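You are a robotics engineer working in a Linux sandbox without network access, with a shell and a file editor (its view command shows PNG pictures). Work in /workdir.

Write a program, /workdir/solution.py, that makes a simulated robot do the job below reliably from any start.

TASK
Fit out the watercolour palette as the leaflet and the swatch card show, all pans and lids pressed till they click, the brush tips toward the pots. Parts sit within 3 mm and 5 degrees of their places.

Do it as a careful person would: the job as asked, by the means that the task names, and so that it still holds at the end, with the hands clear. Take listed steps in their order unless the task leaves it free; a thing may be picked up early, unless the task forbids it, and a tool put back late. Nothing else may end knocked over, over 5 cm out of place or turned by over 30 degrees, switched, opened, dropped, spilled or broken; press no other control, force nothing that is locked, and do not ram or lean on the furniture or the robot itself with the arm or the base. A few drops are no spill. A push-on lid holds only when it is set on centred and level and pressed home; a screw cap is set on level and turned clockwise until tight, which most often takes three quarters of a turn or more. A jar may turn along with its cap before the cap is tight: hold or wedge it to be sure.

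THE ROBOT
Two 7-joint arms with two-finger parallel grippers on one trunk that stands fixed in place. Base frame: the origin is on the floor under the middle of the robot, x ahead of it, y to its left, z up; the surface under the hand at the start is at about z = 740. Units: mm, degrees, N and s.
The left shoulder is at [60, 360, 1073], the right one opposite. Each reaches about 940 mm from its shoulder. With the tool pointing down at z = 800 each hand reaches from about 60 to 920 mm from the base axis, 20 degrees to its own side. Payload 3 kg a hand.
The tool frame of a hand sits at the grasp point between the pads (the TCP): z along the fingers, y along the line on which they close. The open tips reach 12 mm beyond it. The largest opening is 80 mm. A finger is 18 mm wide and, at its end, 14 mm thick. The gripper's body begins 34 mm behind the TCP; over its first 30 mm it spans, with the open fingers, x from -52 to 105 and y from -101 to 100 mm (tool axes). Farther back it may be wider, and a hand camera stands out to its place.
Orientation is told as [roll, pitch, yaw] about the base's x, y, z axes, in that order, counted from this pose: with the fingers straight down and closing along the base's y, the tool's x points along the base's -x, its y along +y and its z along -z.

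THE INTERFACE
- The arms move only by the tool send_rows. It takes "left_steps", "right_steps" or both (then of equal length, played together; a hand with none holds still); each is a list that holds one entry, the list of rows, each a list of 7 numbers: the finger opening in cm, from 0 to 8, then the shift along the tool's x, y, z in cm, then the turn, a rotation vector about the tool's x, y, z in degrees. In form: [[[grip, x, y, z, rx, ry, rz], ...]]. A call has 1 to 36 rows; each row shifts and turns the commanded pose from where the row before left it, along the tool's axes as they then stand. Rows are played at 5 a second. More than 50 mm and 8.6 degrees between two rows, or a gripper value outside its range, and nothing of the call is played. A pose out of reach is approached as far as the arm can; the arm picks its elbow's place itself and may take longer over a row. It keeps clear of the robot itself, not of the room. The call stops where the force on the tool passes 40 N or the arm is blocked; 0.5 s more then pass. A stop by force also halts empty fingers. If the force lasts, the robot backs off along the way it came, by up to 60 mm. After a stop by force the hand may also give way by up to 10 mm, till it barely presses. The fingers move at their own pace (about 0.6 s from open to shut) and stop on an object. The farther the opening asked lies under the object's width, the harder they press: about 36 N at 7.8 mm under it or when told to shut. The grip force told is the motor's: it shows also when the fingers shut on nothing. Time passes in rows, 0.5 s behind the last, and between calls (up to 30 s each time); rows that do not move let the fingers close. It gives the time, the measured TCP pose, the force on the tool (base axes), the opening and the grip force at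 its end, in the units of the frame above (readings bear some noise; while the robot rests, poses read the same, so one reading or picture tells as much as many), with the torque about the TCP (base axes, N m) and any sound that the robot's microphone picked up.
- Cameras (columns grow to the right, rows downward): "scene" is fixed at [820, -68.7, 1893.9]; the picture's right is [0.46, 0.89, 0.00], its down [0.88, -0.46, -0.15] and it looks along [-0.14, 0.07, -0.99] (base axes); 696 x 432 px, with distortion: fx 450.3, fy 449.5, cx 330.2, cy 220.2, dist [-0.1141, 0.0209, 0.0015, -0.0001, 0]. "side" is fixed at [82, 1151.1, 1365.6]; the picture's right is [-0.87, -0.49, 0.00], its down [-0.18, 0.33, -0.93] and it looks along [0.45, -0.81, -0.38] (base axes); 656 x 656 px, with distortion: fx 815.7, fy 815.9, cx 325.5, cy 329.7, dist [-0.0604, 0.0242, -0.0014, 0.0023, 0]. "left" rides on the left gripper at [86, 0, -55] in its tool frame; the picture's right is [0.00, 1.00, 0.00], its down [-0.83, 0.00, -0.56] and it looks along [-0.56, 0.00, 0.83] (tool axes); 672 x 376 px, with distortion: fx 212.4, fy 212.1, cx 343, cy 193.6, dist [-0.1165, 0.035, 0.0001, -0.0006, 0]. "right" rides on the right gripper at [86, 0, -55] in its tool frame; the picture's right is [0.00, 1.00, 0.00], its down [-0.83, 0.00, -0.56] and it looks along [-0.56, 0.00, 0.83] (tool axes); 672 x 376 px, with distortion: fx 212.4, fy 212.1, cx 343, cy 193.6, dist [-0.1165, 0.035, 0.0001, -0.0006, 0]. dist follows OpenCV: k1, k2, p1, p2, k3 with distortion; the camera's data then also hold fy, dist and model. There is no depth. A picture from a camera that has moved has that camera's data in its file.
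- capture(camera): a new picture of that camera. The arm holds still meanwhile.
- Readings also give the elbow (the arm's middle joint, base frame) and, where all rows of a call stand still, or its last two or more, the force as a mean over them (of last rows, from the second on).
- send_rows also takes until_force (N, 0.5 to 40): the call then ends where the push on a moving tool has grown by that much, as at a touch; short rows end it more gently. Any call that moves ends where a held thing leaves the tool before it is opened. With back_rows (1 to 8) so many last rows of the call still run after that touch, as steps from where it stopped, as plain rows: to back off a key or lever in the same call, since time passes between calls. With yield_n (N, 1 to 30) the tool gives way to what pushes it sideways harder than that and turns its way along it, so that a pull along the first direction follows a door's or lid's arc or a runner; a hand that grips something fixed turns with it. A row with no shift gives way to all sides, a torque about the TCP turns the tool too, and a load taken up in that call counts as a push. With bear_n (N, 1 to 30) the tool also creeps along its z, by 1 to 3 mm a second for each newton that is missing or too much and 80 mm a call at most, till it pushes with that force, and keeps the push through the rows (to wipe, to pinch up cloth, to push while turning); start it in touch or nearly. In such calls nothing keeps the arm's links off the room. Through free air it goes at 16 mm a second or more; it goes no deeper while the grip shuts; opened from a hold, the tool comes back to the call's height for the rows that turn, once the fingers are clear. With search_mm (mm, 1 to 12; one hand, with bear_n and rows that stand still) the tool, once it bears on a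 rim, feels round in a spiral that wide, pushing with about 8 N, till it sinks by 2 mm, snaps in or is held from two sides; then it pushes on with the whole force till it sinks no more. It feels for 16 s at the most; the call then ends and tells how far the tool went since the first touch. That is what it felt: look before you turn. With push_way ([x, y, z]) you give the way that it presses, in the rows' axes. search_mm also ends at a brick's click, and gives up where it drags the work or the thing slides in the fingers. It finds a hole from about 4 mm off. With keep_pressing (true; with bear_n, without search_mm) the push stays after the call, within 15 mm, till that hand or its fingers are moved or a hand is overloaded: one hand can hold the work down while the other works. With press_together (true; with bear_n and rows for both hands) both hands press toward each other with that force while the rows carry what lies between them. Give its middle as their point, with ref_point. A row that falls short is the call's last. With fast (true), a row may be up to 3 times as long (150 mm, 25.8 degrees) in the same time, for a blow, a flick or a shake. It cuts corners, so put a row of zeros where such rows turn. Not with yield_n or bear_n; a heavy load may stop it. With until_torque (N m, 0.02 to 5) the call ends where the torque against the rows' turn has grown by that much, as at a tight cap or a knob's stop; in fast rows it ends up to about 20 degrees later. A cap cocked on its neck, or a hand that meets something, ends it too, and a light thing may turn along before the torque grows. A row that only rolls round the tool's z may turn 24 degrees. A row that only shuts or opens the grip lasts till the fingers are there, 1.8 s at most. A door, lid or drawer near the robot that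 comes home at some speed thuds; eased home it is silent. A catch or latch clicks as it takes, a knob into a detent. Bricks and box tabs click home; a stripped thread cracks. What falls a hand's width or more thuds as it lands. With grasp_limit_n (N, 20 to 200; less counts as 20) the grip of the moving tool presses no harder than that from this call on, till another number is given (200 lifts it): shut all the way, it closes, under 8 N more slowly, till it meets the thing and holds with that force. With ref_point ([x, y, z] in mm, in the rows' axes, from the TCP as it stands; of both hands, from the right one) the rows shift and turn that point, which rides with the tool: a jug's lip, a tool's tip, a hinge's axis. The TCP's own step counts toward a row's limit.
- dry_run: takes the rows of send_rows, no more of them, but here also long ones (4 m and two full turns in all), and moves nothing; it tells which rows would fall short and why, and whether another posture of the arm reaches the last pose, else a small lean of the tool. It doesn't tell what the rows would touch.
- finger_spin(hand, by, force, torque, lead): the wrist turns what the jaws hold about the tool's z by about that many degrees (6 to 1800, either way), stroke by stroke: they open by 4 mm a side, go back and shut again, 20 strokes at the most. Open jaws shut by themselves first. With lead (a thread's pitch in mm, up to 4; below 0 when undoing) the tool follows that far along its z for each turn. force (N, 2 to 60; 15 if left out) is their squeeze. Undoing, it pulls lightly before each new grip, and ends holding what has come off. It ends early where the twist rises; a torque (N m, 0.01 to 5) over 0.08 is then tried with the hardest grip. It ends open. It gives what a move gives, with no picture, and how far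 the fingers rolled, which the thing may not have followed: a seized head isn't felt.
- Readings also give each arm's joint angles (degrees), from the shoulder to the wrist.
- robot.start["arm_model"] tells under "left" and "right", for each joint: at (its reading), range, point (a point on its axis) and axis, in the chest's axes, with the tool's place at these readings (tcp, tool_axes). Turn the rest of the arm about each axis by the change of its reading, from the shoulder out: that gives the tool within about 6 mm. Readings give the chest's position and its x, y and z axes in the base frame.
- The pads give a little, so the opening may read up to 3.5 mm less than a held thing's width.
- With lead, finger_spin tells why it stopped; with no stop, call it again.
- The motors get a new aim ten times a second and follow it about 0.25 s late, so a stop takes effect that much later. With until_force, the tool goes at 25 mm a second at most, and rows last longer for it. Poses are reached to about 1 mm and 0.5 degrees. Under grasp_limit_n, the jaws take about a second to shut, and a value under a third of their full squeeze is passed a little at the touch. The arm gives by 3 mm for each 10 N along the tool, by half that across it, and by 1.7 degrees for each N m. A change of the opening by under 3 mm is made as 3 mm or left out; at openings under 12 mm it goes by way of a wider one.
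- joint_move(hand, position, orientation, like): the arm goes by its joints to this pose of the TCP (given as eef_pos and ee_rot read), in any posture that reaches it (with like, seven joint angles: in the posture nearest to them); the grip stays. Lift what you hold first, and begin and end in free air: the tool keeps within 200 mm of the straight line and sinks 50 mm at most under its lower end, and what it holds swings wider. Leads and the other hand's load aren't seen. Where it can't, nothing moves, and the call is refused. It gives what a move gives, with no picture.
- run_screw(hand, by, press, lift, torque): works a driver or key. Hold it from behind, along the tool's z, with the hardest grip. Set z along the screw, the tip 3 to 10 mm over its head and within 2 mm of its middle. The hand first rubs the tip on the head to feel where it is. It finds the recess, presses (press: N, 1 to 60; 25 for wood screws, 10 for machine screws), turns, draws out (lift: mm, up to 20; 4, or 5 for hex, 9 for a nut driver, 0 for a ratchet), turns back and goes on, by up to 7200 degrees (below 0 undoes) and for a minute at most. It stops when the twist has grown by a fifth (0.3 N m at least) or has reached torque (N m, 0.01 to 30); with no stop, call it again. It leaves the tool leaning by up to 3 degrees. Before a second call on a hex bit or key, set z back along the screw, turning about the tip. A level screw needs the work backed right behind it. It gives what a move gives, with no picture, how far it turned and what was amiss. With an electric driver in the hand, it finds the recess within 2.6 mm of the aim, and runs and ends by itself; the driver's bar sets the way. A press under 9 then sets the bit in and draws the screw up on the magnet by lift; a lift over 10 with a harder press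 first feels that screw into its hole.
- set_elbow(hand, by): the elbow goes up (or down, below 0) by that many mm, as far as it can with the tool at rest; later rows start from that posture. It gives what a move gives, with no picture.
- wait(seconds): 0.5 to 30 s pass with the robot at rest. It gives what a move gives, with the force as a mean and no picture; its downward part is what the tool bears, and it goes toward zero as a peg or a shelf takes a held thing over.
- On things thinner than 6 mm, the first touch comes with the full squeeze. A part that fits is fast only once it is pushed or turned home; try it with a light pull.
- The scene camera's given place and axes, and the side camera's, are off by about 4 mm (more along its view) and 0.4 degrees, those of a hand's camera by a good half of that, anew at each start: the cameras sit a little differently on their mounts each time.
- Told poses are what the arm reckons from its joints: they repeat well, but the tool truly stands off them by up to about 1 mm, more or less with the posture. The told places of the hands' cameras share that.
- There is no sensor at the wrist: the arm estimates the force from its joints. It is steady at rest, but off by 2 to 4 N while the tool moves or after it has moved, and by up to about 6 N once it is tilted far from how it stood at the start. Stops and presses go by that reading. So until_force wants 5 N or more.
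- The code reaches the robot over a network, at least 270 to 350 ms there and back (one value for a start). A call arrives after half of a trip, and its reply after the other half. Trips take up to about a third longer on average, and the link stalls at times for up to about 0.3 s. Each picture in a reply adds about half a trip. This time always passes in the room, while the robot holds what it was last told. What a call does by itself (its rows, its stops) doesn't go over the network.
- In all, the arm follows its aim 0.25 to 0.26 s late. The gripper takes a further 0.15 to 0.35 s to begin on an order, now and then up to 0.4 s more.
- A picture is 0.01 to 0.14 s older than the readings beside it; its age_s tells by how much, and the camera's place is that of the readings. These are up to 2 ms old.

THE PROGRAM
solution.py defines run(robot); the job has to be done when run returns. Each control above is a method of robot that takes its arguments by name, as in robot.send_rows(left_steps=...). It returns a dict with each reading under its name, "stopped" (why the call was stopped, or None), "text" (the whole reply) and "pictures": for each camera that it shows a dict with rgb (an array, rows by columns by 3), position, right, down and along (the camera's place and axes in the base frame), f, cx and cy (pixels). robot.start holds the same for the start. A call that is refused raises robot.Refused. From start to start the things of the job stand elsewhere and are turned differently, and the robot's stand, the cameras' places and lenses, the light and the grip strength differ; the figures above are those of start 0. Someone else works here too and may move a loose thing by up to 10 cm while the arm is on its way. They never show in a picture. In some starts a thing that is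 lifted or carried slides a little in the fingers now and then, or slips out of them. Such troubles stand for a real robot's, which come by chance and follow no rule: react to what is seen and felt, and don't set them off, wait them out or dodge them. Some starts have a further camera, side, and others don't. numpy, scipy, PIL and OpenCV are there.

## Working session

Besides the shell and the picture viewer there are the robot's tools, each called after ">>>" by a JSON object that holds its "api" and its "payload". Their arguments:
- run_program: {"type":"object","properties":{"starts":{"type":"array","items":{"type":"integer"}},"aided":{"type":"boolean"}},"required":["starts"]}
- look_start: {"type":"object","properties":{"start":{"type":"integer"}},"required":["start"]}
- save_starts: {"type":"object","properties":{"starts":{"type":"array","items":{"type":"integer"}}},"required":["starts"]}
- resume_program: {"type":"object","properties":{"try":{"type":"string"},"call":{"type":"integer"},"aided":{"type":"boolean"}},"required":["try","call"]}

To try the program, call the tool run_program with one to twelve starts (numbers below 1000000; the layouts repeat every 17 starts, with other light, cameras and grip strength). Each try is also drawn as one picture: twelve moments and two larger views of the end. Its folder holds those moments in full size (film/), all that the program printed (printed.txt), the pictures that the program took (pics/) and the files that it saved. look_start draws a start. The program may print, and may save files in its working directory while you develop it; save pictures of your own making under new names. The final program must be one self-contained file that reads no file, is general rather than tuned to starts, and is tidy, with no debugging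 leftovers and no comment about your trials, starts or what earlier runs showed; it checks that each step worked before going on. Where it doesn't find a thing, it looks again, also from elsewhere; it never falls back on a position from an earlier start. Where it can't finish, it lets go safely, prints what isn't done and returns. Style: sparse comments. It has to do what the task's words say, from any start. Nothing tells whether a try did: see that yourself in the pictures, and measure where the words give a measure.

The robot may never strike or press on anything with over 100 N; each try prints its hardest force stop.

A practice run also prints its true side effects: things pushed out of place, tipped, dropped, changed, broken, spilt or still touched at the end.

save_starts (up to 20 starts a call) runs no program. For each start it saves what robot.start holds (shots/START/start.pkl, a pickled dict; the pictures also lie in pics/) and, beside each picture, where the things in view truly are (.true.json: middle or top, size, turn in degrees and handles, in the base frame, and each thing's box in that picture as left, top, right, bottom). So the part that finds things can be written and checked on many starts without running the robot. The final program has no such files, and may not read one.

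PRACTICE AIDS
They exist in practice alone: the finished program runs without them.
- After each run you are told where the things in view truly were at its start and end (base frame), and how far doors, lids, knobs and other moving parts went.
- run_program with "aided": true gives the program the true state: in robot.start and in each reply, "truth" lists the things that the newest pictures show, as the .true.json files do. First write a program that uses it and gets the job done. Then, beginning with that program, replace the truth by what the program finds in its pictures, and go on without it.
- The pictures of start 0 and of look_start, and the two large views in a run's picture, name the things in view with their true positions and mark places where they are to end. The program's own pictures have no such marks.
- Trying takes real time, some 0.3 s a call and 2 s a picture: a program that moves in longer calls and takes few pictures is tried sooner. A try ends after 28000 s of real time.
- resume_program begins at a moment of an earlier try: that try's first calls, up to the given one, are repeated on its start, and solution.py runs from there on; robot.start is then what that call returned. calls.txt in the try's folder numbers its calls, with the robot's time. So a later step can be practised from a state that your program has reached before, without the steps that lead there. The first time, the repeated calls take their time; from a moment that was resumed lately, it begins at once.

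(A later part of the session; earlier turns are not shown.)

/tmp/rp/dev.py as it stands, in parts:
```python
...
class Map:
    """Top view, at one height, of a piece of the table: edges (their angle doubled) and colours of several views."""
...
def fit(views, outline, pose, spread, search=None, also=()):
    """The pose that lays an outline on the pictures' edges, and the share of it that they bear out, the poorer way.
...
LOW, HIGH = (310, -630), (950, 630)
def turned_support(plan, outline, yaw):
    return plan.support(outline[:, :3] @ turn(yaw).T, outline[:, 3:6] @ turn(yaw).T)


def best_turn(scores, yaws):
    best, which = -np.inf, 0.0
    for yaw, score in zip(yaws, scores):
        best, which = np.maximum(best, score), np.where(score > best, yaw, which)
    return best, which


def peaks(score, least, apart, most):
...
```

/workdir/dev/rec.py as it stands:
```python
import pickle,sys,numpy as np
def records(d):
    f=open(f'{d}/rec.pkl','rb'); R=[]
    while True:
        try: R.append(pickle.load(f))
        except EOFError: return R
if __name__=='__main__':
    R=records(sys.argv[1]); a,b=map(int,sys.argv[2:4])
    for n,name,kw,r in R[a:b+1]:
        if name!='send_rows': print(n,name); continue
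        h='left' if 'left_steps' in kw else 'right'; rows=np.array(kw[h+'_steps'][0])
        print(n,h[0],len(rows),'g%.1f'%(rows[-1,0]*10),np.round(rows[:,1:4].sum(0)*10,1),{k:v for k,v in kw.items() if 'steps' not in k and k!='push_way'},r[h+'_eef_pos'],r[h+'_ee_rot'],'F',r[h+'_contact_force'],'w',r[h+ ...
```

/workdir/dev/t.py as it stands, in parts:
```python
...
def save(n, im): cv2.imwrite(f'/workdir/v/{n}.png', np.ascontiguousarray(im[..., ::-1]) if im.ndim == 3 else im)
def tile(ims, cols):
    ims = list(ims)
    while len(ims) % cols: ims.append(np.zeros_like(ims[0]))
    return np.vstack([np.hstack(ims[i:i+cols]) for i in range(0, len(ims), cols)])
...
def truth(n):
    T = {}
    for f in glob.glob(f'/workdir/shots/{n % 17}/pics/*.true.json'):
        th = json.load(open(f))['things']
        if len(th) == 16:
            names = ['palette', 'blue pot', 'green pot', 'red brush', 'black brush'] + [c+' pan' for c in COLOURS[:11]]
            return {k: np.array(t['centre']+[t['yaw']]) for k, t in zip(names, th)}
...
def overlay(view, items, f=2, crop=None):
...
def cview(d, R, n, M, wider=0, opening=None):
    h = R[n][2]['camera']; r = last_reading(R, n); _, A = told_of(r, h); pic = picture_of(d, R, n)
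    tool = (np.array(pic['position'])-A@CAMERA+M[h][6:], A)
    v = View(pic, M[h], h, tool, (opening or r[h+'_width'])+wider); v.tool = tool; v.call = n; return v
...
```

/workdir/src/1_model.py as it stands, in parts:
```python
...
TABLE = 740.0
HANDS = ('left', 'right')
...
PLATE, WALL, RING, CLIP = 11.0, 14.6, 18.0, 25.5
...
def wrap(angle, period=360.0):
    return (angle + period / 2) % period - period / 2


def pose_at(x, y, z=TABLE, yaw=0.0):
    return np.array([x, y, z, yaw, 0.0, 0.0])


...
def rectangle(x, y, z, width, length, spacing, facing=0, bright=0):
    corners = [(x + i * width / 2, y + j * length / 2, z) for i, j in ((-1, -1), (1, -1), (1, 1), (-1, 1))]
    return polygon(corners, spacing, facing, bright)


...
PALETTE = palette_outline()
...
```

View /workdir/runs/023_start46/film.png

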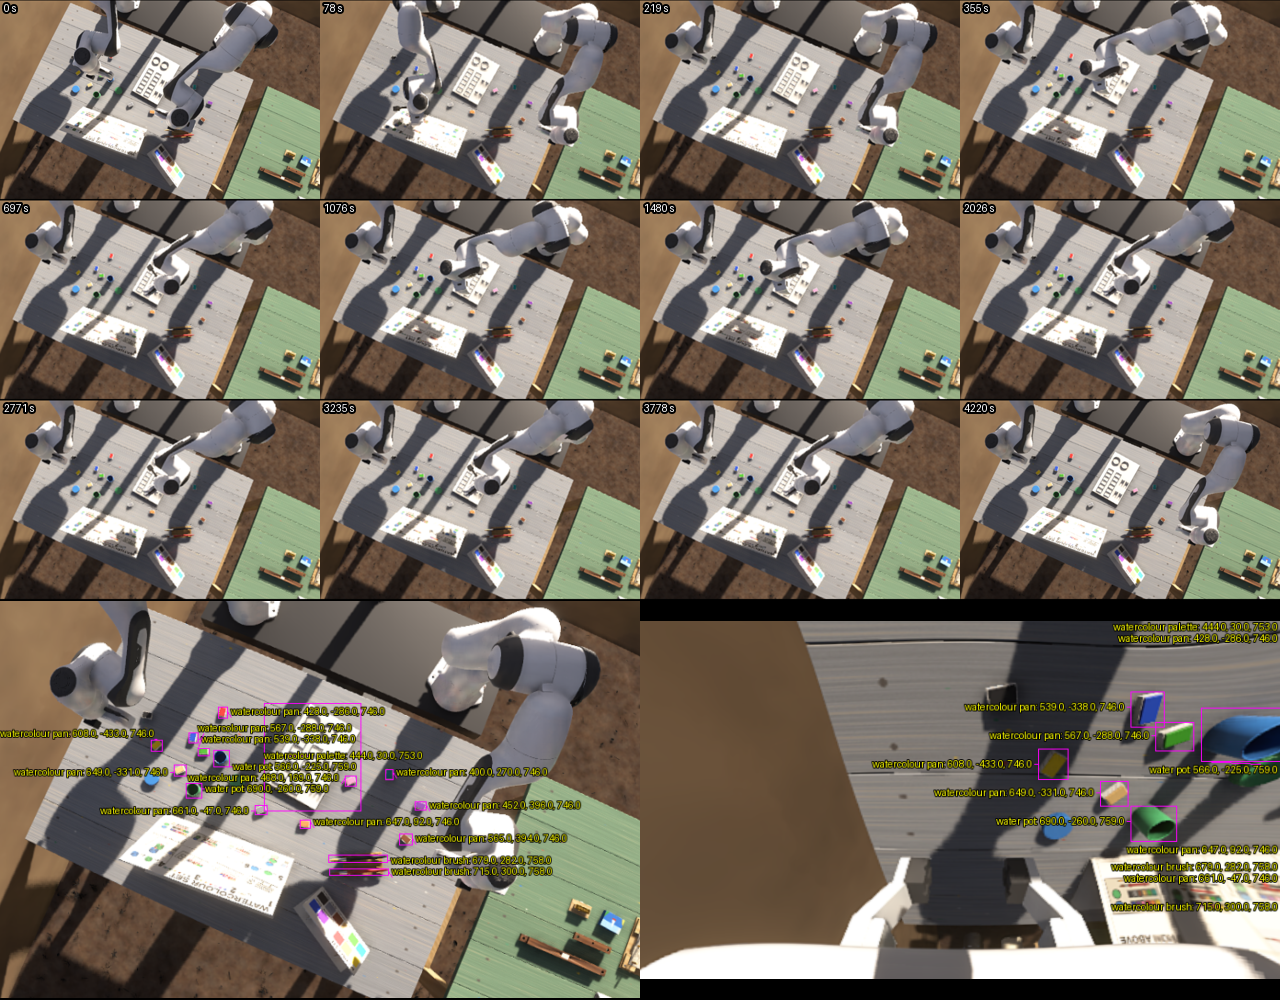

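```bash
cd /workdir && cat dev/t.py; cat dev/replay.py; cat dev/devhead.py; ls -la runs/023_start46 | head; ls runs/023_start46/pics | head -30; df -h . | tail -1; nproc
```

```text
import sys, glob, pickle, json, time
sys.path.insert(0, '/workdir/dev')
for _f in sorted(glob.glob('/workdir/src/[0-9]*.py')): exec(compile(open(_f).read(), _f, 'exec'))
def save(n, im): cv2.imwrite(f'/workdir/v/{n}.png', np.ascontiguousarray(im[..., ::-1]) if im.ndim == 3 else im)
def tile(ims, cols):
    ims = list(ims)
    while len(ims) % cols: ims.append(np.zeros_like(ims[0]))
    return np.vstack([np.hstack(ims[i:i+cols]) for i in range(0, len(ims), cols)])
def rundir(n): return glob.glob(f'/workdir/runs/00[345]_start{n}')[0]
def oldviews(d, pat='*survey'):
    out = []
    for f in sorted(glob.glob(f'{d}/snap_{pat}.pkl')):
        p = pickle.load(open(f, 'rb')); h = f.split('/')[-1].split('_')[2]; r = p['reading']
        tool = None if h == 'scene' else (np.array(r[h+'_eef_pos']), Rotation.from_euler('xyz', r[h+'_ee_rot'], degrees=True).as_matrix() @ DOWN)
        v = View(p, np.zeros(9), h, tool, r.get(h+'_width', 80)); out.append(v)
    return out
def truth(n):
    T = {}
    for f in glob.glob(f'/workdir/shots/{n % 17}/pics/*.true.json'):
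        th = json.load(open(f))['things']
        if len(th) == 16:
            names = ['palette', 'blue pot', 'green pot', 'red brush', 'black brush'] + [c+' pan' for c in COLOURS[:11]]
            return {k: np.array(t['centre']+[t['yaw']]) for k, t in zip(names, th)}
def top(im): return np.ascontiguousarray(im[::-1, ::-1])
def unlog(c): return np.clip(np.exp(c)-14, 0, 255).astype(np.uint8)
def overlay(view, items, f=2, crop=None):
    im = cv2.resize(view.rgb, None, fx=f, fy=f, interpolation=cv2.INTER_CUBIC)
    allp = []
    for outline, pose in items:
        t = Trace(view, outline, pose, 3); w = t.nearest(t.shifts(pose), 1.5)[1] if len(t.rows) else []
        for (u, v), k in zip(t.pixels, w):
            cv2.circle(im, (int(((u+.5)*f-.5)*16), int(((v+.5)*f-.5)*16)), 14, (0, 255, 0) if k > .4 else (255, 0, 255), -1, cv2.LINE_AA, 4); allp.append((u, v))
    if crop:
        c = (np.mean(allp, 0) if allp else np.array([336, 188]))*f
        im = cv2.getRectSubPix(im, (crop, crop), tuple(map(float, c)))
    return top(im)
C0 = np.array([-0.68,0.42,0.17,-0.06,-0.23,-0.15,0,0,0]); np.set_printoptions(suppress=True,linewidth=170,precision=2)
def fitshape(groups, make, g0, gspread, mount=None, mspread=np.zeros(6), rounds=3, pspread=(3,3,0,3,0,0)):
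    """groups: list of (views, pose); make(g) -> outline. Fits geometry g, poses, mount."""
    n = len(g0); mount = C0 if mount is None else mount
    vals = np.concatenate([g0, mount] + [p for _, p in groups]).astype(float)
    spread = np.concatenate([gspread, mspread] + [pspread]*len(groups)); prior = vals.copy()
    for r in range(rounds):
        o = make(vals[:n]); tr = []
        for k, (vs, _) in enumerate(groups):
            for v in vs:
                v.remount(vals[n:n+6]); t = Trace(v, np.c_[o, np.arange(len(o))], vals[n+6+6*k:n+12+6*k], 4); t.k = k; tr.append(t)
        def sh(x):
            o = make(x[:n]); out = []
            for t in tr:
                t.view.remount(x[n:n+6]); t.points = o[t.outline[:, 7].astype(int), :3]; out.append(t.shifts(x[n+6+6*t.k:n+12+6*t.k]))
            return out
        vals = settle(tr, sh, vals, prior, spread)
    s = sh(vals); fitshape.res = [(t, t.nearest(a, 1.5)[0]-a, t.nearest(a, 1.5)[1]) for t, a in zip(tr, s)]
    print('geom', np.round(vals[:n], 2), 'mount', np.round(vals[n:n+6], 2), 'q', np.round(np.mean(np.concatenate([r[2] for r in fitshape.res])), 3))
    return vals[:n], vals[n:n+6], vals[n+6:].reshape(-1, 6)
def rect(x,y,z,w,l,n1,n2,facing=0):
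    c=[np.array((x+i*w/2,y+j*l/2,z)) for i,j in ((-1,-1),(1,-1),(1,1),(-1,1))]
    return np.vstack([edge(c[i-1],c[i],np.linalg.norm(c[i]-c[i-1])/(n2,n1)[i%2],facing) for i in range(4)])
def orth(v, pose, xs, ys, z, res=0.1):
    X, Y = np.meshgrid(np.arange(*xs, res), np.arange(*ys, res)[::-1])
    im = v.pick(v.rgb, v.project(placed(np.stack([X, Y, 0*X+z], -1), pose)), cv2.INTER_CUBIC).copy()
    for u in range(int(xs[0]), int(xs[1])+1):
        if u % 5 == 0: cv2.line(im, (int((u-xs[0])/res), 0), (int((u-xs[0])/res), 8 if u % 10 else 20), (255, 0, 0))
    for u in range(int(ys[0]), int(ys[1])+1):
        if u % 5 == 0: cv2.line(im, (0, int((ys[1]-u)/res)), (8 if u % 10 else 20, int((ys[1]-u)/res)), (255, 0, 0))
    return im
def startviews(n):
    s = pickle.load(open(f'/workdir/shots/{n}/start.pkl', 'rb')); out = []
    for h in HANDS:
        out.append(View(s['pictures'][h], np.zeros(9), h, (np.array(s[h+'_eef_pos']), Rotation.from_euler('xyz', s[h+'_ee_rot'], degrees=True).as_matrix() @ DOWN)))
    return out
def rectify(views, pose, w, L, res=0.5, pad=10):
    Y, S_ = np.meshgrid(np.arange(w/2+pad, -w/2-pad, -res), np.arange(L+pad, -pad, -res))
    P = placed(np.stack([0*Y, Y, 0*Y+2], -1)+S_[..., None]*SLOPE, pose); acc = 0; ws = 1e-9
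    nrm = turn(pose[3]) @ [-np.cos(.5), 0, np.sin(.5)]
    for v in views:
        px = v.project(P); d = v.origin-P; k = (v.focal[0]*np.maximum(d@nrm, 0)/(d**2).sum(-1))**6*v.sees(px)
        acc = acc+v.pick(v.image, px, cv2.INTER_CUBIC)*k[..., None]; ws = ws+k
    return np.clip(acc/ws[..., None], 0, 255).astype(np.uint8)
def note(*a): print(*a)
def note_call(*a): pass
from rec import records
def told_of(r,h): return np.array(r[h+'_eef_pos']),Rotation.from_euler('xyz',r[h+'_ee_rot'],degrees=True).as_matrix()@DOWN
def rundir2(k): return glob.glob(f'/workdir/runs/{k:03d}_start*')[0] if isinstance(k,int) else k
def picture_of(d,R,n,cam=None):
    cam=cam or R[n][2]['camera']; p=dict(R[n][3]['pictures'][cam])
    fs=sorted((f for f in glob.glob(f'{d}/pics/*.png') if '/000_' not in f),key=lambda f:int(f.split('/')[-1].split('_')[0])); k=sum(r[1]=='capture' for r in R[:n])
    if 'resumed' in R[0][2]: k+=len(fs)-sum(r[1]=='capture' for r in R)
    p['rgb']=cv2.imread(fs[k] if n else f'{d}/pics/000_{cam}.png')[...,::-1].copy(); return p
def last_reading(R,n):
    while R[n][1] not in('send_rows','start'): n-=1
    return R[n][3]
def view_of(d,R,n,mount=np.zeros(9),wider=0):
    h=R[n][2]['camera']; r=last_reading(R,n); p,A=told_of(r,h)
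    return View(picture_of(d,R,n),mount,h,(p+mount[6:],A),r[h+'_width']+wider)
import re
def nums(s): return np.array([float(x) for x in re.findall(r'-?\d+\.?\d*(?:e-?\d+)?', s)])
def loglines(d): return open(f'{d}/log.txt').read().split('\n')
def mounts_of(d):
    v = nums([l for l in loglines(d) if l.startswith('calibrated')][-1]); return dict(left=v[6:15], right=v[15:24])
def cview(d, R, n, M, wider=0, opening=None):
    h = R[n][2]['camera']; r = last_reading(R, n); _, A = told_of(r, h); pic = picture_of(d, R, n)
    tool = (np.array(pic['position'])-A@CAMERA+M[h][6:], A)
    v = View(pic, M[h], h, tool, (opening or r[h+'_width'])+wider); v.tool = tool; v.call = n; return v
KIND = {k.name: k for k in KINDS}
def episodes(d):
    out = []
    for l in loglines(d):
        w = l.split()
        if l.startswith('STEP'): out.append(dict(name=w[1]+' '+w[2], kind=KIND[w[2]], hand=re.search("'(left|right)'", l)[1], g=nums(l.split("',")[1]), looks=[], lines=[]))
        if not out: continue
        e = out[-1]; e['lines'].append(l)
        if l.startswith('    confirm') and ',' in l and 'pre' not in e: e['pre'] = nums(l.split(']')[0])[-2:].astype(int); e['pose'] = pose_at(*nums(l.split(']')[1])[:4])
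        if l.startswith('    gripped'): e['offset'] = nums(l.split('offset')[1]); e['want'] = 1
        if l.startswith('      slack') and e.pop('want', 0): e['post'] = int(w[2])
        if l.startswith('    in hand'): e['looks'].append(int(w[2]))
    return out
"""Feeds a run's recorded replies to a (final) build and reports the first call that differs."""
import sys, glob, pickle, time, cv2, numpy as np
sys.path.insert(0, '/workdir/dev')
from rec import records
class Differs(BaseException): pass
def same(a, b):
    if isinstance(a, dict): return a.keys() == b.keys() and all(same(a[k], b[k]) for k in a)
    if isinstance(a, str) or a is None: return a == b
    a, b = np.array(a, float), np.array(b, float)
    return a.shape == b.shape and np.abs(a - b).max() < 0.02
class Robot:
    class Refused(Exception): pass
    def __init__(s, d):
        s.R = records(d); s.n = 0; s.k = 0
        s.fs = sorted((f for f in glob.glob(f'{d}/pics/*.png') if '/000_' not in f), key=lambda f: int(f.split('/')[-1].split('_')[0]))
        s.start = s.R[0][3]
        for c, p in s.start['pictures'].items(): p['rgb'] = cv2.imread(f'{d}/pics/000_{c}.png')[..., ::-1].copy()
    def __getattr__(s, name):
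        def call(**kw):
            s.n += 1
            if s.n >= len(s.R): raise Differs(f'call {s.n} beyond the record')
            _, was, old, r = s.R[s.n]
            if was != name or not same(old, kw): raise Differs(f'call {s.n}: {was} {str(old)[:150]} -> {name} {str(kw)[:150]}')
            if name == 'capture':
                r['pictures'][kw['camera']]['rgb'] = cv2.imread(s.fs[s.k])[..., ::-1].copy(); s.k += 1
            return r
        return call
if __name__ == '__main__':
    g = {'__name__': 'solution'}
    import types; m = types.ModuleType('solution'); sys.modules['solution'] = m
    exec(compile(open(sys.argv[1]).read(), sys.argv[1], 'exec'), m.__dict__)
    for d in sys.argv[2:]:
        robot = Robot(d); t = time.process_time()
        try: m.run(robot); print(d, 'same:', robot.n, 'of', len(robot.R) - 1, 'calls', round(time.process_time() - t), 's')
        except Differs as e: print(d, 'DIFFERS', e)


import pickle, time
np.set_printoptions(suppress=True, linewidth=200, precision=2)
LOG = []


def note(*a):
    with open('log.txt', 'a') as f: print(*a, file=f)
    if str(a[0]).startswith(('END',)): print(*(str(x)[:110] for x in a))


def note_call(arms, hand, options):
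    extra = [l[:250] for l in arms.reading['text'].split('\n') if not l.startswith(('left', 'right', 'clock', 'chest', 'stops so'))]
    if extra: note('      reply', arms.robot.n, extra)


class recorded:
    def __init__(s, robot):
        s.robot, s.start, s.Refused, s.n = robot, robot.start, robot.Refused, 0
        s.keep('start', {}, robot.start)

    def keep(s, name, kw, r):
        for p in r.get('pictures', {}).values(): p['call'] = s.n
        light = {**r, 'pictures': {c: {k: v for k, v in p.items() if k != 'rgb'} for c, p in r.get('pictures', {}).items()}}
        with open('rec.pkl', 'ab') as f: pickle.dump((s.n, name, kw, light), f)

    def __getattr__(s, name):
        def call(**kw):
            r = getattr(s.robot, name)(**kw); s.n += 1; s.keep(name, kw, r)
            return r
        return call
total 4960
drwxr-xr-x  4 agent agent    4096 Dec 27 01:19 .
drwxr-xr-x 65 agent agent    4096 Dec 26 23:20 ..
-rw-r--r--  1 agent agent   35050 Jan  1  1970 calls.txt
drwxr-xr-x  2 agent agent    4096 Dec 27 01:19 film
-rw-r--r--  1 agent agent 1720994 Jan  1  1970 film.png
-rw-r--r--  1 agent agent  210245 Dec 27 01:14 log.txt
drwxr-xr-x  2 agent agent   61440 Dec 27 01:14 pics
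-rw-r--r--  1 agent agent   16036 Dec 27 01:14 printed.txt
-rw-r--r--  1 agent agent 2915504 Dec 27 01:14 rec.pkl
000_left.json
000_left.png
000_right.json
000_right.png
000_scene.json
000_scene.png
000_side.json
000_side.png
003_left.json
003_left.png
006_left.json
006_left.png
009_left.json
009_left.png
012_left.json
012_left.png
016_right.json
016_right.png
018_right.json
018_right.png
021_right.json
021_right.png
023_right.json
023_right.png
025_scene.json
025_scene.png
028_left.json
028_left.png
032_left.json
032_left.png
/dev/vda        252G  5.4G   76G   7% /
2
```

```bash
cd /workdir && cat > /tmp/p1.py <<'E'
exec(open('/workdir/dev/t.py').read())
d='/workdir/runs/023_start46'; R=records(d)
caps=[n for n,r in enumerate(R) if r[1]=='capture' and r[2]['camera']!='scene'][:14]
M={h:np.zeros(9) for h in HANDS}
views=[cview(d,R,n,M) for n in caps]
print(caps)
tr=truth(46)['palette']; print(tr)
for low in ((310,-630),(220,-630)):
    plan = Map(views[:8], low, HIGH, TABLE + PLATE + 1, 3.0)
    yaws = np.arange(0, 180, 2.0)
    plate = rectangle(0, 0, 0, 286, 181, 3)
    score, yaw = best_turn((turned_support(plan, plate, a) for a in yaws), yaws)
    for cell in peaks(score,0.1,4,6):
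        f=[fit(views[:8], PALETTE, pose_at(*plan.grid[cell][:2], TABLE, yaw[cell] + half), (5, 5, 0, 2, 0, 0), (3, 3, 1.2)) for half in (0,180)]
        print(low,plan.grid[cell][:2],yaw[cell],score[cell],[(p[:4],round(s,2)) for p,s in f])
print(fit(views[:8], PALETTE, pose_at(444,30,TABLE,174), (5, 5, 0, 2, 0, 0), (3, 3, 1.2)))
P=pose_at(444,30,TABLE,174)
save('a',tile([overlay(views[i],[(PALETTE,P)],1) for i in (0,1,4,5,8,11)],2))
E
python /tmp/p1.py; for n in $(seq 0 16); do python - <<E
import json,glob
for f in glob.glob('/workdir/shots/$n/pics/*.true.json'):
    th=json.load(open(f))['things']
    if len(th)==16: print($n,th[0]['centre'],th[0]['yaw']); break
E
done
```

```text
[3, 5, 8, 10, 13, 15, 17, 19, 23, 26, 28, 32, 34, 36]
[444.  30. 753. 174.]
(310, -630) [466.  27.] 174.0 0.7887667 [(array([472.58,  27.04, 740.  , 174.02]), np.float64(0.26)), (array([469.99,  27.21, 740.  , 354.11]), np.float64(0.15))]
(310, -630) [448.  30.] 174.0 0.73924917 [(array([446.66,  29.88, 740.  , 173.94]), np.float64(0.4)), (array([446.45,  29.6 , 740.  , 354.06]), np.float64(0.23))]
(310, -630) [481.  24.] 174.0 0.570729 [(array([479.45,  26.28, 740.  , 174.09]), np.float64(0.24)), (array([480.08,  26.11, 740.  , 354.15]), np.float64(0.13))]
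(310, -630) [430.  30.] 174.0 0.5641156 [(array([426.31,  31.87, 740.  , 174.07]), np.float64(0.23)), (array([430.65,  31.33, 740.  , 354.1 ]), np.float64(0.14))]
(310, -630) [505.  75.] 84.0 0.5609422 [(array([504.23,  75.17, 740.  ,  83.69]), np.float64(0.12)), (array([502.99,  74.64, 740.  , 264.32]), np.float64(0.17))]
(310, -630) [523.  75.] 82.0 0.5563208 [(array([521.42,  78.62, 740.  ,  80.65]), np.float64(0.13)), (array([524.21,  72.59, 740.  , 262.51]), np.float64(0.12))]
(220, -630) [448.  30.] 174.0 0.90358263 [(array([446.66,  29.88, 740.  , 173.94]), np.float64(0.4)), (array([446.45,  29.6 , 740.  , 354.06]), np.float64(0.23))]
(220, -630) [466.  27.] 174.0 0.7887744 [(array([472.58,  27.04, 740.  , 174.02]), np.float64(0.26)), (array([469.99,  27.21, 740.  , 354.11]), np.float64(0.15))]
(220, -630) [451.  42.] 176.0 0.5973052 [(array([448.38,  48.18, 740.  , 174.33]), np.float64(0.13)), (array([448.2 ,  46.38, 740.  , 354.63]), np.float64(0.09))]
(220, -630) [430.  30.] 174.0 0.57368785 [(array([426.31,  31.87, 740.  , 174.07]), np.float64(0.23)), (array([430.65,  31.33, 740.  , 354.1 ]), np.float64(0.14))]
(220, -630) [481.  24.] 174.0 0.570729 [(array([479.45,  26.28, 740.  , 174.09]), np.float64(0.24)), (array([480.08,  26.11, 740.  , 354.15]), np.float64(0.13))]
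(220, -630) [505.  75.] 84.0 0.5609422 [(array([504.23,  75.17, 740.  ,  83.69]), np.float64(0.12)), (array([502.99,  74.64, 740.  , 264.32]), np.float64(0.17))]
(array([446.66,  29.88, 740.  , 173.94,   0.  ,   0.  ]), np.float64(0.3997535071107535))
0 [590.0, 0.0, 753.0] -90.0
1 [640.0, 0.0, 753.0] -90.0
2 [690.0, 0.0, 753.0] -90.0
3 [646.0, -102.0, 753.0] -91.0
4 [632.0, 24.0, 753.0] -97.0
5 [586.0, 40.0, 753.0] 166.0
6 [619.0, -5.0, 753.0] -176.0
7 [589.0, -10.0, 753.0] -170.0
8 [486.0, 39.0, 753.0] -119.0
9 [537.0, 20.0, 753.0] -83.0
10 [576.0, -92.0, 753.0] 165.0
11 [690.0, 0.0, 753.0] -90.0
12 [444.0, 30.0, 753.0] 174.0
13 [494.0, 35.0, 753.0] -157.0
14 [417.0, -13.0, 753.0] 24.0
15 [579.0, -66.0, 753.0] -87.0
16 [566.0, 104.0, 753.0] -82.0
```

```bash
cd /workdir && grep -h "^palette again" runs/0{18,19,20,21,22}_*/log.txt runs/023_start4[345]/log.txt | awk '{printf "%.2f ", $NF}'; echo; grep -h "^palette \[" runs/0{18,19,20,21,22,23}_*/log.txt | awk '{printf "%.2f ", $NF}'; echo; for d in runs/0{20,21,22,23}_*; do grep "^calibrated" $d/log.txt | tail -1 | sed -E 's/ +/ /g' | cut -c1-170; done; echo;  for d in runs/0{18,19,20,21,22,23}_*; do grep "^    palette" $d/log.txt | awk '{print $NF}' | sort -n | sed -n '1p;2p' | tr '\n' ' '; echo -n '| '; done; echo; grep -n -B16 -A22 "TROUBLE" runs/023_start43/log.txt | grep -v slack | cut -c1-170
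```

```text
0.69 0.52 0.50 0.53 0.52 0.54 0.58 0.56 0.57 0.59 0.55 0.44 0.46 0.46 0.46 0.61 0.48 0.45 0.52 0.57 0.51 0.46 0.61 0.58 0.59 0.60 0.64 0.62 0.63 0.63 0.58 0.65 0.53 0.51 0.62 0.50 0.58 0.56 0.55 
0.45 0.46 0.25 0.46 0.55 0.41 0.45 0.42 0.42 0.43 0.49 0.40 0.25 0.38 0.47 0.47 0.47 0.41 0.44 0.36 0.44 0.46 0.40 0.34 0.36 0.26 
calibrated [494.08 35.69 740. 203.52 0. 0. ] [-2.43 2.6 0.03 0.04 -0.01 0.35 0.46 -0.76 0.05] [ 0.81 -0.32 0.82 -0.04 0.01 0.03 -0.46 0.76 0.01]
calibrated [416.37 -12.98 740. 24.43 0. 0. ] [ 3.27 0.59 -3.5 -0.21 0.14 -0.05 0.59 0. 0.1 ] [-1.18 -0.97 -2.11 -0.07 -0.03 0.2 -0.59 -0. 0.03]
calibrated [578.34 -66.04 740. 273.42 0. 0. ] [ 3.06 -0.28 2.35 -0.29 0.11 0.16 0.01 -0.48 -0.04] [ 3.38 1.33 3.25 0.05 0.11 0.19 -0.01 0.48 0.06]
calibrated [566.35 103.91 740. 277.73 0. 0. ] [ 0.68 -0.04 2.84 -0.06 0.01 -0.21 -0.77 0.23 0.01] [ 0.03 2.74 2.63 0.11 0.05 0.05 0.77 -0.23 -0.01]
calibrated [590. 0.24 740. 269.99 0. 0. ] [ 2.9 0.22 5.72 -0.23 0.1 -0.12 0.1 0.74 -0.08] [ 2.43 -0.22 5.84 -0.19 0.08 0.19 -0.1 -0.74 -0.08]
calibrated [639.67 -0.54 740. 270.16 0. 0. ] [-1.33 1.94 2.88 0.02 0.41 -0.2 0.84 0.05 0.04] [ 1.84 -0.3 2.08 -0.04 -0.09 -0.04 -0.84 -0.05 0.01]
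calibrated [689.31 -0.18 740. 269.94 0. 0. ] [ 1.16 -1.14 3.35 0.04 0.08 -0.21 0.6 -0.03 0.02] [ 2.19 0.7 -2.31 -0.08 -0.1 0.02 -0.6 0.02 0.16]
calibrated [ 645.43 -102.47 740. 269.4 0. 0. ] [ 1.02 0.71 1.11 -0.24 0.11 -0.16 -0.15 0.2 0.03] [ 2.69 0.06 -1.26 -0.21 0.11 -0.04 0.15 -0.2 0.1 ]
calibrated [632.06 23.74 740. 263.15 0. 0. ] [-0.23 1.86 -2.81 -0.31 0.18 -0.01 -0.37 0.04 0.18] [-1.22 2.03 1.28 0. 0.04 -0.16 0.36 -0.04 0.06]
calibrated [585.48 39.86 740. 165.81 0. 0. ] [ 0.52 1.77 4.07 -0.16 0.18 -0.07 0.7 0.05 0. ] [-0.24 0.39 -1.24 0.13 -0.05 -0.1 -0.7 -0.05 0.06]
calibrated [689.3 -0.16 740. 269.94 0. 0. ] [ 1.29 -0.83 3.27 0.12 0.05 -0.22 0.64 0.01 0.01] [ 1.77 0.53 -2.32 -0.09 -0.05 0.08 -0.64 -0.01 0.17]
calibrated [618.24 -4.75 740. 184.5 0. 0. ] [ 0.6 0.64 -1.05 -0.14 -0.36 -0.19 -0.16 -0.42 0.03] [ 1.84 0.92 -1.73 0.08 -0.37 -0.08 0.16 0.42 0.1 ]
calibrated [589.99 -9.88 740. 190.33 0. 0. ] [ 0.8 0.31 -1.33 0.05 -0.05 0.07 0.4 0.11 0.07] [ 1.27 2.31 -2.83 -0.05 -0.04 0.06 -0.4 -0.11 0.14]
calibrated [485.12 38.75 740. 240.91 0. 0. ] [ 0.7 1.13 4.25 -0.07 -0.12 -0.28 0.73 -0.34 -0.04] [-0.51 -1.09 1.06 -0.22 0.02 0.14 -0.73 0.34 0.02]
calibrated [536.78 19.32 740. 277.31 0. 0. ] [-0.08 -1.35 -2.02 -0.13 0.19 -0.32 1.15 -0.18 0.12] [ 3.37 1.46 1.08 -0.18 -0.1 0.02 -1.15 0.18 0.09]
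calibrated [575.53 -92.21 740. 164.61 0. 0. ] [ 0.25 0.96 -2.11 -0.18 0.07 0.07 0.15 -0.85 0.08] [-0.7 1.04 -1.24 -0.05 0.01 0.18 -0.15 0.85 0.07]
calibrated [689.94 -1.05 740. 269.98 0. 0. ] [-0. -2.07 0.45 -0.11 0.1 -0.12 -0.05 -1.11 0.06] [ 0.73 1.82 -2.98 -0.22 -0.25 -0.01 0.05 1.11 0.17]
calibrated [477.59 26.81 740. 174.25 0. 0. ] [ 0.39 -0.29 -2.15 0.16 0.17 -0.14 -0.58 0.09 0.03] [ 0.25 1.38 -6.12 0.04 0.04 -0.13 0.58 -0.09 0.14]

0.41 0.43 | 0.21 0.21 | 0.46 0.46 | 0.56 0.56 | 0.33 0.33 | 0.44 0.46 | 0.54 0.59 | 0.63 0.64 | 0.61 0.64 | 0.51 0.56 | 0.63 0.63 | 0.62 0.63 | 0.61 0.63 | 0.58 0.58 | 0.28 0.63 | 0.5 0.52 | 0.58 0.59 | 0.59 0.61 | 0.59 0.62 | 0.61 0.66 | 0.65 0.65 | 0.57 0.57 | 0.51 0.56 | 0.66 0.66 | 0.62 0.67 | 0.2 0.2 | 
665-      move left [553.05  46.21 928.92  60.   -20.     0.  ] miss [0.41 0.24 0.36] [-0.13  0.   -0.19]
667-palette again [537.72  19.41 740.   277.15   0.     0.  ] 0.5751808225449775
668-    palette [455, 457] [537.69  19.51 739.81 277.25  -0.11  -0.01] 0.79
669-STEP black brush 883.3 ('left', 0, 0, 0, 5, 0, 0, array([400.  ,  30.  , 740.  , 277.27]))
670-      move left [458.84  46.94 856.   -82.73   0.     0.  ] miss [-0.35  0.38 -0.91] [-0.1   0.3  -0.03]
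672-    confirm black brush [459] [458.12  49.05 758.   277.84   0.     0.  ] moved [-0.72  2.1   0.    0.57] 0.81
673-      move left [458.12  49.05 801.   -82.16   0.     0.  ] miss [ 0.17 -0.34 -0.07] [ 0.   -0.2   0.04]
674-      move left [458.12  49.05 771.   -82.16   0.     0.  ] miss [ 0.47 -0.54 -0.17] [ 0.   -0.2   0.04]
675-    gripped 9.0 40.0 offset [ 0.62 -0.    7.83]
676-      move left [458.27  48.87 788.71 -82.17   0.07  -0.  ] miss [0.61 0.04 0.02] [-0.   -0.13 -0.07]
677-      move left [400.08  29.38 779.18 -82.73   0.     0.  ] miss [ 0.21 -0.07 -0.05] [ 0.    0.   -0.13]
678-      bear 6 {} [400.39  29.31 764.23 -82.1    0.3    0.9 ] [-1.1, 0.7, 1.8] False
679-      bear 4.0 {} [400.39  29.41 761.33 -82.1    0.3    0.9 ] [-1.5, 0.5, 1.8] False
680-    set down [400.    30.   740.   277.27] [400.43  30.   748.5  -82.1 ]
681:TROUBLE 467 there is no room for the black brush
682-      move left [400.09  29.38 778.83 -82.1    0.     0.  ] miss [ 0.4  -0.37  0.  ] [-0.   0.1  0. ]
683-      bear 6 {} [400.29  29.01 760.13 -81.    -0.1    0.  ] [-0.5, 0.8, 1.7] False
684-      bear 4.0 {} [399.89  29.41 755.63 -81.1   -0.1   -0.  ] [-1.3, 0.6, 1.4] False
685-    set down [400.   30.  740.  -82.1] [399.79  30.04 742.8  -81.1 ]
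686-      move left [399.89  29.41 787.8  -81.1   -0.1   -0.  ] miss [ 0.4  -0.3   0.02] [ 0.  -0.  -0.1]
687-STEP black brush 919.1 ('right', 180, 0, 0, 10.0, 0, 0, array([458.97,  47.09, 758.  , 277.25]))
688-      move left [400.02  29.31 920.   -81.07  -0.1    0.  ] miss [-0.53 -0.5  -0.27] [-0.   -0.    0.03]
689-      move left [600. 540. 920.  -0.   0.   0.] miss [ 0.99 -0.69  0.93] [-0.1 -0.1 -0. ]
690-      move right [399.79  30.04 839.4   98.9    0.     0.  ] miss [-1.14  0.25 -0.11] [ 0.2 -0.1 -0.2]
692-    confirm black brush [477] [403.48  31.62 740.   -81.27   0.     0.  ] moved [ 3.69  1.58  0.   -0.17] 0.7
693-      move right [403.48  31.62 798.    98.73   0.     0.  ] miss [ 0.3  -0.69 -0.01] [-0.3  -0.    0.23]
694-      move right [403.48  31.62 754.4   98.73   0.     0.  ] miss [ 0.5  -0.79 -0.21] [-0.3  -0.    0.23]
695-    gripped 8.8 39.8 offset [-0.85  0.    9.19]
697-    in hand 482 [0.26 0.49 0.  ] 0.49
698-      move right [404.01  31.3  780.2   98.5   -0.     0.3 ] miss [ 0.   -0.2   0.54] [-0. -0.  0.]
699-      move right [459.51  46.43 804.69  97.25   0.     0.  ] miss [0.1  0.27 0.75] [ 0.1   0.2  -0.45]
701-    in hand 485 [-0.05 -0.07 -0.  ] 0.52
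702-    palette [485] [537.19  19.58 739.77 277.01  -0.02  -0.14] 0.73
703-      move right [459.09  46.8  784.69  97.01   0.     0.  ] miss [-0.29  0.13 -0.35] [ 0.2  -0.3   0.32]
```

```bash
cd /workdir && sed -n 615,668p runs/023_start43/log.txt | grep -v "slack\|      move" | cut -c1-170; sed -n 703,740p runs/023_start43/log.txt | grep -v "slack\|      move" | cut -c1-170; cat dev/ed.py
```

```text
    palette [429] [537.15  19.81 740.5  277.13  -0.06  -0.21] 0.83
    in hand 431 [1.24 0.5  0.  ] 0.66
    palette [429, 431] [537.25  19.73 740.37 277.14  -0.05  -0.21] 0.82
      bear 7 {} [458.33  48.61 771.22 -82.4   -0.    -0.4 ] [-0.6, 0.7, 5.5] False
    first black brush off [ 0.09 -0.44  0.6 ] 0.65
      bear 10 {} [458.53  48.41 771.02 -82.5   -0.    -0.3 ] [-1.8, 1.8, 9.7] False
    pressed black brush False 0.45
      bear 4.0 {} [458.23  49.41 771.02 -82.4    0.1   -0.4 ] [0.5, 0.8, 4.3] False
    review black brush [439] [-1.49 -0.19  0.  ] 0.31 0.75
    palette [442, 444] [537.56  19.38 739.81 277.27   0.08  -0.04] 0.7
    review black brush [442, 444] [-2.67 -0.63  0.  ] 0.72 0.73
    review black brush [446, 448] [-2.43 -0.05  0.  ] 0.48 0.54
    review red brush [442, 444] [-0.98  0.14  0.  ] 0.08 0.75
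    review blue lid [442, 444] [-0.18 -0.58  0.  ] -0.0 0.78
    review green lid [442, 444] [-0.23 -0.24  0.  ] -0.0 0.78
    review orange pan [442, 444] [ 0.18 -0.51  0.  ] 0.3 0.75
    review brown pan [442, 444] [ 0.15 -0.16  0.  ] -0.28 0.77
    review teal pan [442, 444] [ 0.57 -1.27  0.  ] -0.16 0.79
    review green pan [442, 444] [ 0.63 -0.08  0.  ] 0.02 0.81
    review purple pan [442, 444] [ 0.63 -0.61  0.  ] -0.1 0.75
    review pink pan [442, 444] [-0.67 -0.52  0.  ] 0.54 0.67
    review blue pan [442, 444] [ 0.3 -0.4  0. ] 0.0 0.78
    review black pan [442, 444] [ 0.13 -0.36  0.  ] -0.52 0.81
    review yellow pan [442, 444] [-0.89 -1.99  0.  ] 0.18 0.59
    review yellow pan [450, 452] [ 0.14 -0.82  0.  ] -0.06 0.79
    review beige pan [442, 444] [-0.46 -1.11  0.  ] -0.16 0.7
    review red pan [442, 444] [-0.27 -0.28  0.  ] -0.25 0.77
    review grey pan [442, 444] [ 1.14 -1.31  0.  ] -0.26 0.6
palette again [537.72  19.41 740.   277.15   0.     0.  ] 0.5751808225449775
    palette [455, 457] [537.69  19.51 739.81 277.25  -0.11  -0.01] 0.79
    in hand 487 [ 0.4  -0.04 -0.  ] 0.45
    palette [485, 487] [537.09  19.63 740.   276.97   0.01  -0.16] 0.73
      bear 7 {} [458.92  47.5  772.59  97.2   -0.2   -0.1 ] [-0.2, -1.8, 4.9] False
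    first black brush off [ 0.37 -0.01  0.62] 0.39
      bear 10 {} [458.92  47.5  772.59  97.2   -0.2   -0.2 ] [1.1, -1.4, 8.6] False
    pressed black brush False 0.39
      bear 4.0 {} [458.62  47.4  772.59  97.3   -0.2   -0.2 ] [1.9, -0.2, 4.3] False
    review black brush [495] [-0.31  0.22  0.  ] 0.12 0.63
    palette [498, 500] [537.59  19.71 740.25 277.05  -0.09  -0.04] 0.64
    review black brush [498, 500] [ 0.09 -0.19  0.  ] 0.31 0.73
    review red brush [498, 500] [-0.73  0.12  0.  ] 0.05 0.73
    review blue lid [498, 500] [ 0.02 -0.6   0.  ] 0.0 0.76
    review green lid [498, 500] [-0.14 -0.52  0.  ] 0.0 0.71
    review orange pan [498, 500] [ 0.16 -0.05  0.  ] 0.58 0.68
    review brown pan [498, 500] [0.33 0.15 0.  ] 0.03 0.65
    review teal pan [498, 500] [ 0.43 -1.62  0.  ] 0.05 0.68
    review green pan [498, 500] [0.6  0.37 0.  ] -0.26 0.69
    review purple pan [498, 500] [-0.87 -0.62  0.  ] -0.06 0.67
    review pink pan [498, 500] [0.05 0.06 0.  ] -0.05 0.52
    review blue pan [498, 500] [ 0.53 -0.53  0.  ] 0.04 0.62
    review black pan [498, 500] [ 0.41 -0.84  0.  ] -0.37 0.67
    review yellow pan [498, 500] [-0.52  0.06  0.  ] -0.14 0.68
    review beige pan [498, 500] [-0.17 -0.43  0.  ] 0.52 0.55
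    review red pan [498, 500] [-0.18 -0.31  0.  ] -0.17 0.74
    review grey pan [498, 500] [-0.52 -0.03  0.  ] -0.57 0.49
def sub(f,a,b):
    f=[x for x in __import__('glob').glob(f'/workdir/src/{f}_*.py')][0]
    s=open(f).read(); assert s.count(a)==1,(f,a,s.count(a)); open(f,'w').write(s.replace(a,b))
def between(f,a,b,new):
    f=[x for x in __import__('glob').glob(f'/workdir/src/{f}_*.py')][0]
    s=open(f).read(); assert s.count(a)==1,(f,a,s.count(a)); i=s.index(a); j=s.index(b,i+1) if b else len(s); open(f,'w').write(s[:i]+new+s[j:])
```

```bash
cd /workdir && cat > /tmp/p2.py <<'E'
exec(open('/workdir/dev/t.py').read())
def newfind(views, n=5, apart=4):
    plan = Map(views, (LOW[0] - 120, LOW[1]), HIGH, TABLE + PLATE + 1, 3.0)
    yaws = np.arange(0, 180, 2.0)
    plate = rectangle(0, 0, 0, 286, 181, 3)
    score, yaw = best_turn((turned_support(plan, plate, a) for a in yaws), yaws)
    return [(score[cell],)+max([fit(views, PALETTE, pose_at(*plan.grid[cell][:2], TABLE, yaw[cell] + half), (5, 5, 0, 2, 0, 0), (3, 3, 1.2))
            for half in (0, 180)], key=lambda f: f[1]) for cell in peaks(score, 0.1, apart, n)]
for d in sys.argv[1:]:
    R=records(d); s=int(d.split('start')[1]); tr=truth(s)['palette']
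    caps=[n for n,r in enumerate(R) if r[1]=='capture' and r[2]['camera']!='scene'][:8]
    M={h:np.zeros(9) for h in HANDS}
    views=[cview(d,R,n,M) for n in caps]
    t=time.process_time(); F=newfind(views)
    print(d, ' '.join(f"{a:.2f}/{sh:.2f}{'*' if np.linalg.norm(p[:2]-tr[:2])<6 and abs(wrap(p[3]-tr[3]))<2 else ' '}" for a,p,sh in F), round(time.process_time()-t,1), flush=True)
E
export OMP_NUM_THREADS=1 OPENBLAS_NUM_THREADS=1; ls -d runs/01[348]_* runs/02*_* | while read d; do [ -f $d/rec.pkl ] && echo $d; done | xargs -n8 -P2 python /tmp/p2.py 2>&1 | sort
```

```text
runs/013_start5 0.81/0.38* 0.68/0.33* 0.65/0.21  0.58/0.10  0.57/0.23  2.1
runs/013_start6 0.83/0.51* 0.65/0.14  0.62/0.17  0.61/0.28  0.57/0.18  2.0
runs/014_start18 0.81/0.54* 0.64/0.25  0.61/0.16  0.55/0.16  0.48/0.28  2.0
runs/014_start19 0.70/0.28* 0.47/0.16  0.46/0.15  0.44/0.20  0.42/0.17  1.9
runs/014_start20 0.77/0.45* 0.60/0.13  0.57/0.16  0.55/0.16  0.47/0.14  1.9
runs/018_start25 0.92/0.46* 0.69/0.16  0.65/0.15  0.65/0.18  0.54/0.15  1.9
runs/018_start26 0.89/0.47* 0.68/0.13  0.63/0.19  0.61/0.16  0.54/0.22  2.1
runs/018_start27 0.77/0.25* 0.66/0.12  0.56/0.09  0.55/0.13  0.50/0.21  1.9
runs/018_start28 0.76/0.47* 0.56/0.14  0.53/0.17  0.47/0.17  0.46/0.22  2.0
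runs/018_start29 0.90/0.56* 0.76/0.13  0.59/0.34  0.58/0.15  0.58/0.15  1.6
runs/018_start30 0.87/0.42* 0.62/0.11  0.61/0.14  0.58/0.13  0.57/0.28  1.8
runs/020_start30 0.87/0.42* 0.63/0.10  0.61/0.14  0.59/0.13  0.58/0.29  1.8
runs/020_start31 0.71/0.43* 0.66/0.13  0.53/0.13  0.53/0.20  0.52/0.17  1.7
runs/020_start32 0.94/0.49* 0.73/0.13  0.67/0.10  0.63/0.13  0.56/0.24  2.0
runs/020_start33 0.92/0.40* 0.69/0.34* 0.67/0.13  0.63/0.14* 0.56/0.25  2.0
runs/021_start34 0.91/0.25* 0.69/0.16  0.67/0.15  0.63/0.22  0.58/0.16  2.0
runs/021_start35 0.81/0.38* 0.60/0.14  0.59/0.20* 0.58/0.17  0.54/0.14  2.0
runs/021_start36 0.80/0.47* 0.51/0.16  0.50/0.17  0.49/0.26  0.42/0.26  1.9
runs/021_start37 0.84/0.47* 0.62/0.22  0.58/0.24  0.54/0.17  0.52/0.13  2.0
runs/021_start38 0.76/0.47* 0.57/0.13  0.56/0.13  0.54/0.13  0.52/0.07  1.9
runs/021_start39 0.83/0.41* 0.67/0.16  0.60/0.27  0.54/0.09  0.52/0.28  1.9
runs/022_start36 0.79/0.44* 0.52/0.19  0.48/0.26  0.48/0.17  0.43/0.16  1.7
runs/022_start40 0.76/0.36* 0.64/0.19  0.62/0.14  0.58/0.16  0.52/0.15  1.8
runs/022_start41 0.83/0.44* 0.67/0.17  0.63/0.13  0.62/0.14  0.56/0.28  2.2
runs/022_start42 0.92/0.46* 0.70/0.10  0.64/0.11  0.64/0.06  0.56/0.23  1.9
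runs/023_start43 0.79/0.40* 0.66/0.12  0.58/0.12  0.52/0.07  0.50/0.23  2.0
runs/023_start44 0.82/0.34* 0.63/0.15  0.55/0.15  0.54/0.28  0.53/0.09  2.1
runs/023_start45 0.77/0.36* 0.56/0.18  0.54/0.18  0.49/0.12  0.46/0.04  1.8
runs/023_start46 0.90/0.40* 0.79/0.26  0.60/0.13  0.57/0.23  0.57/0.24  1.6
```

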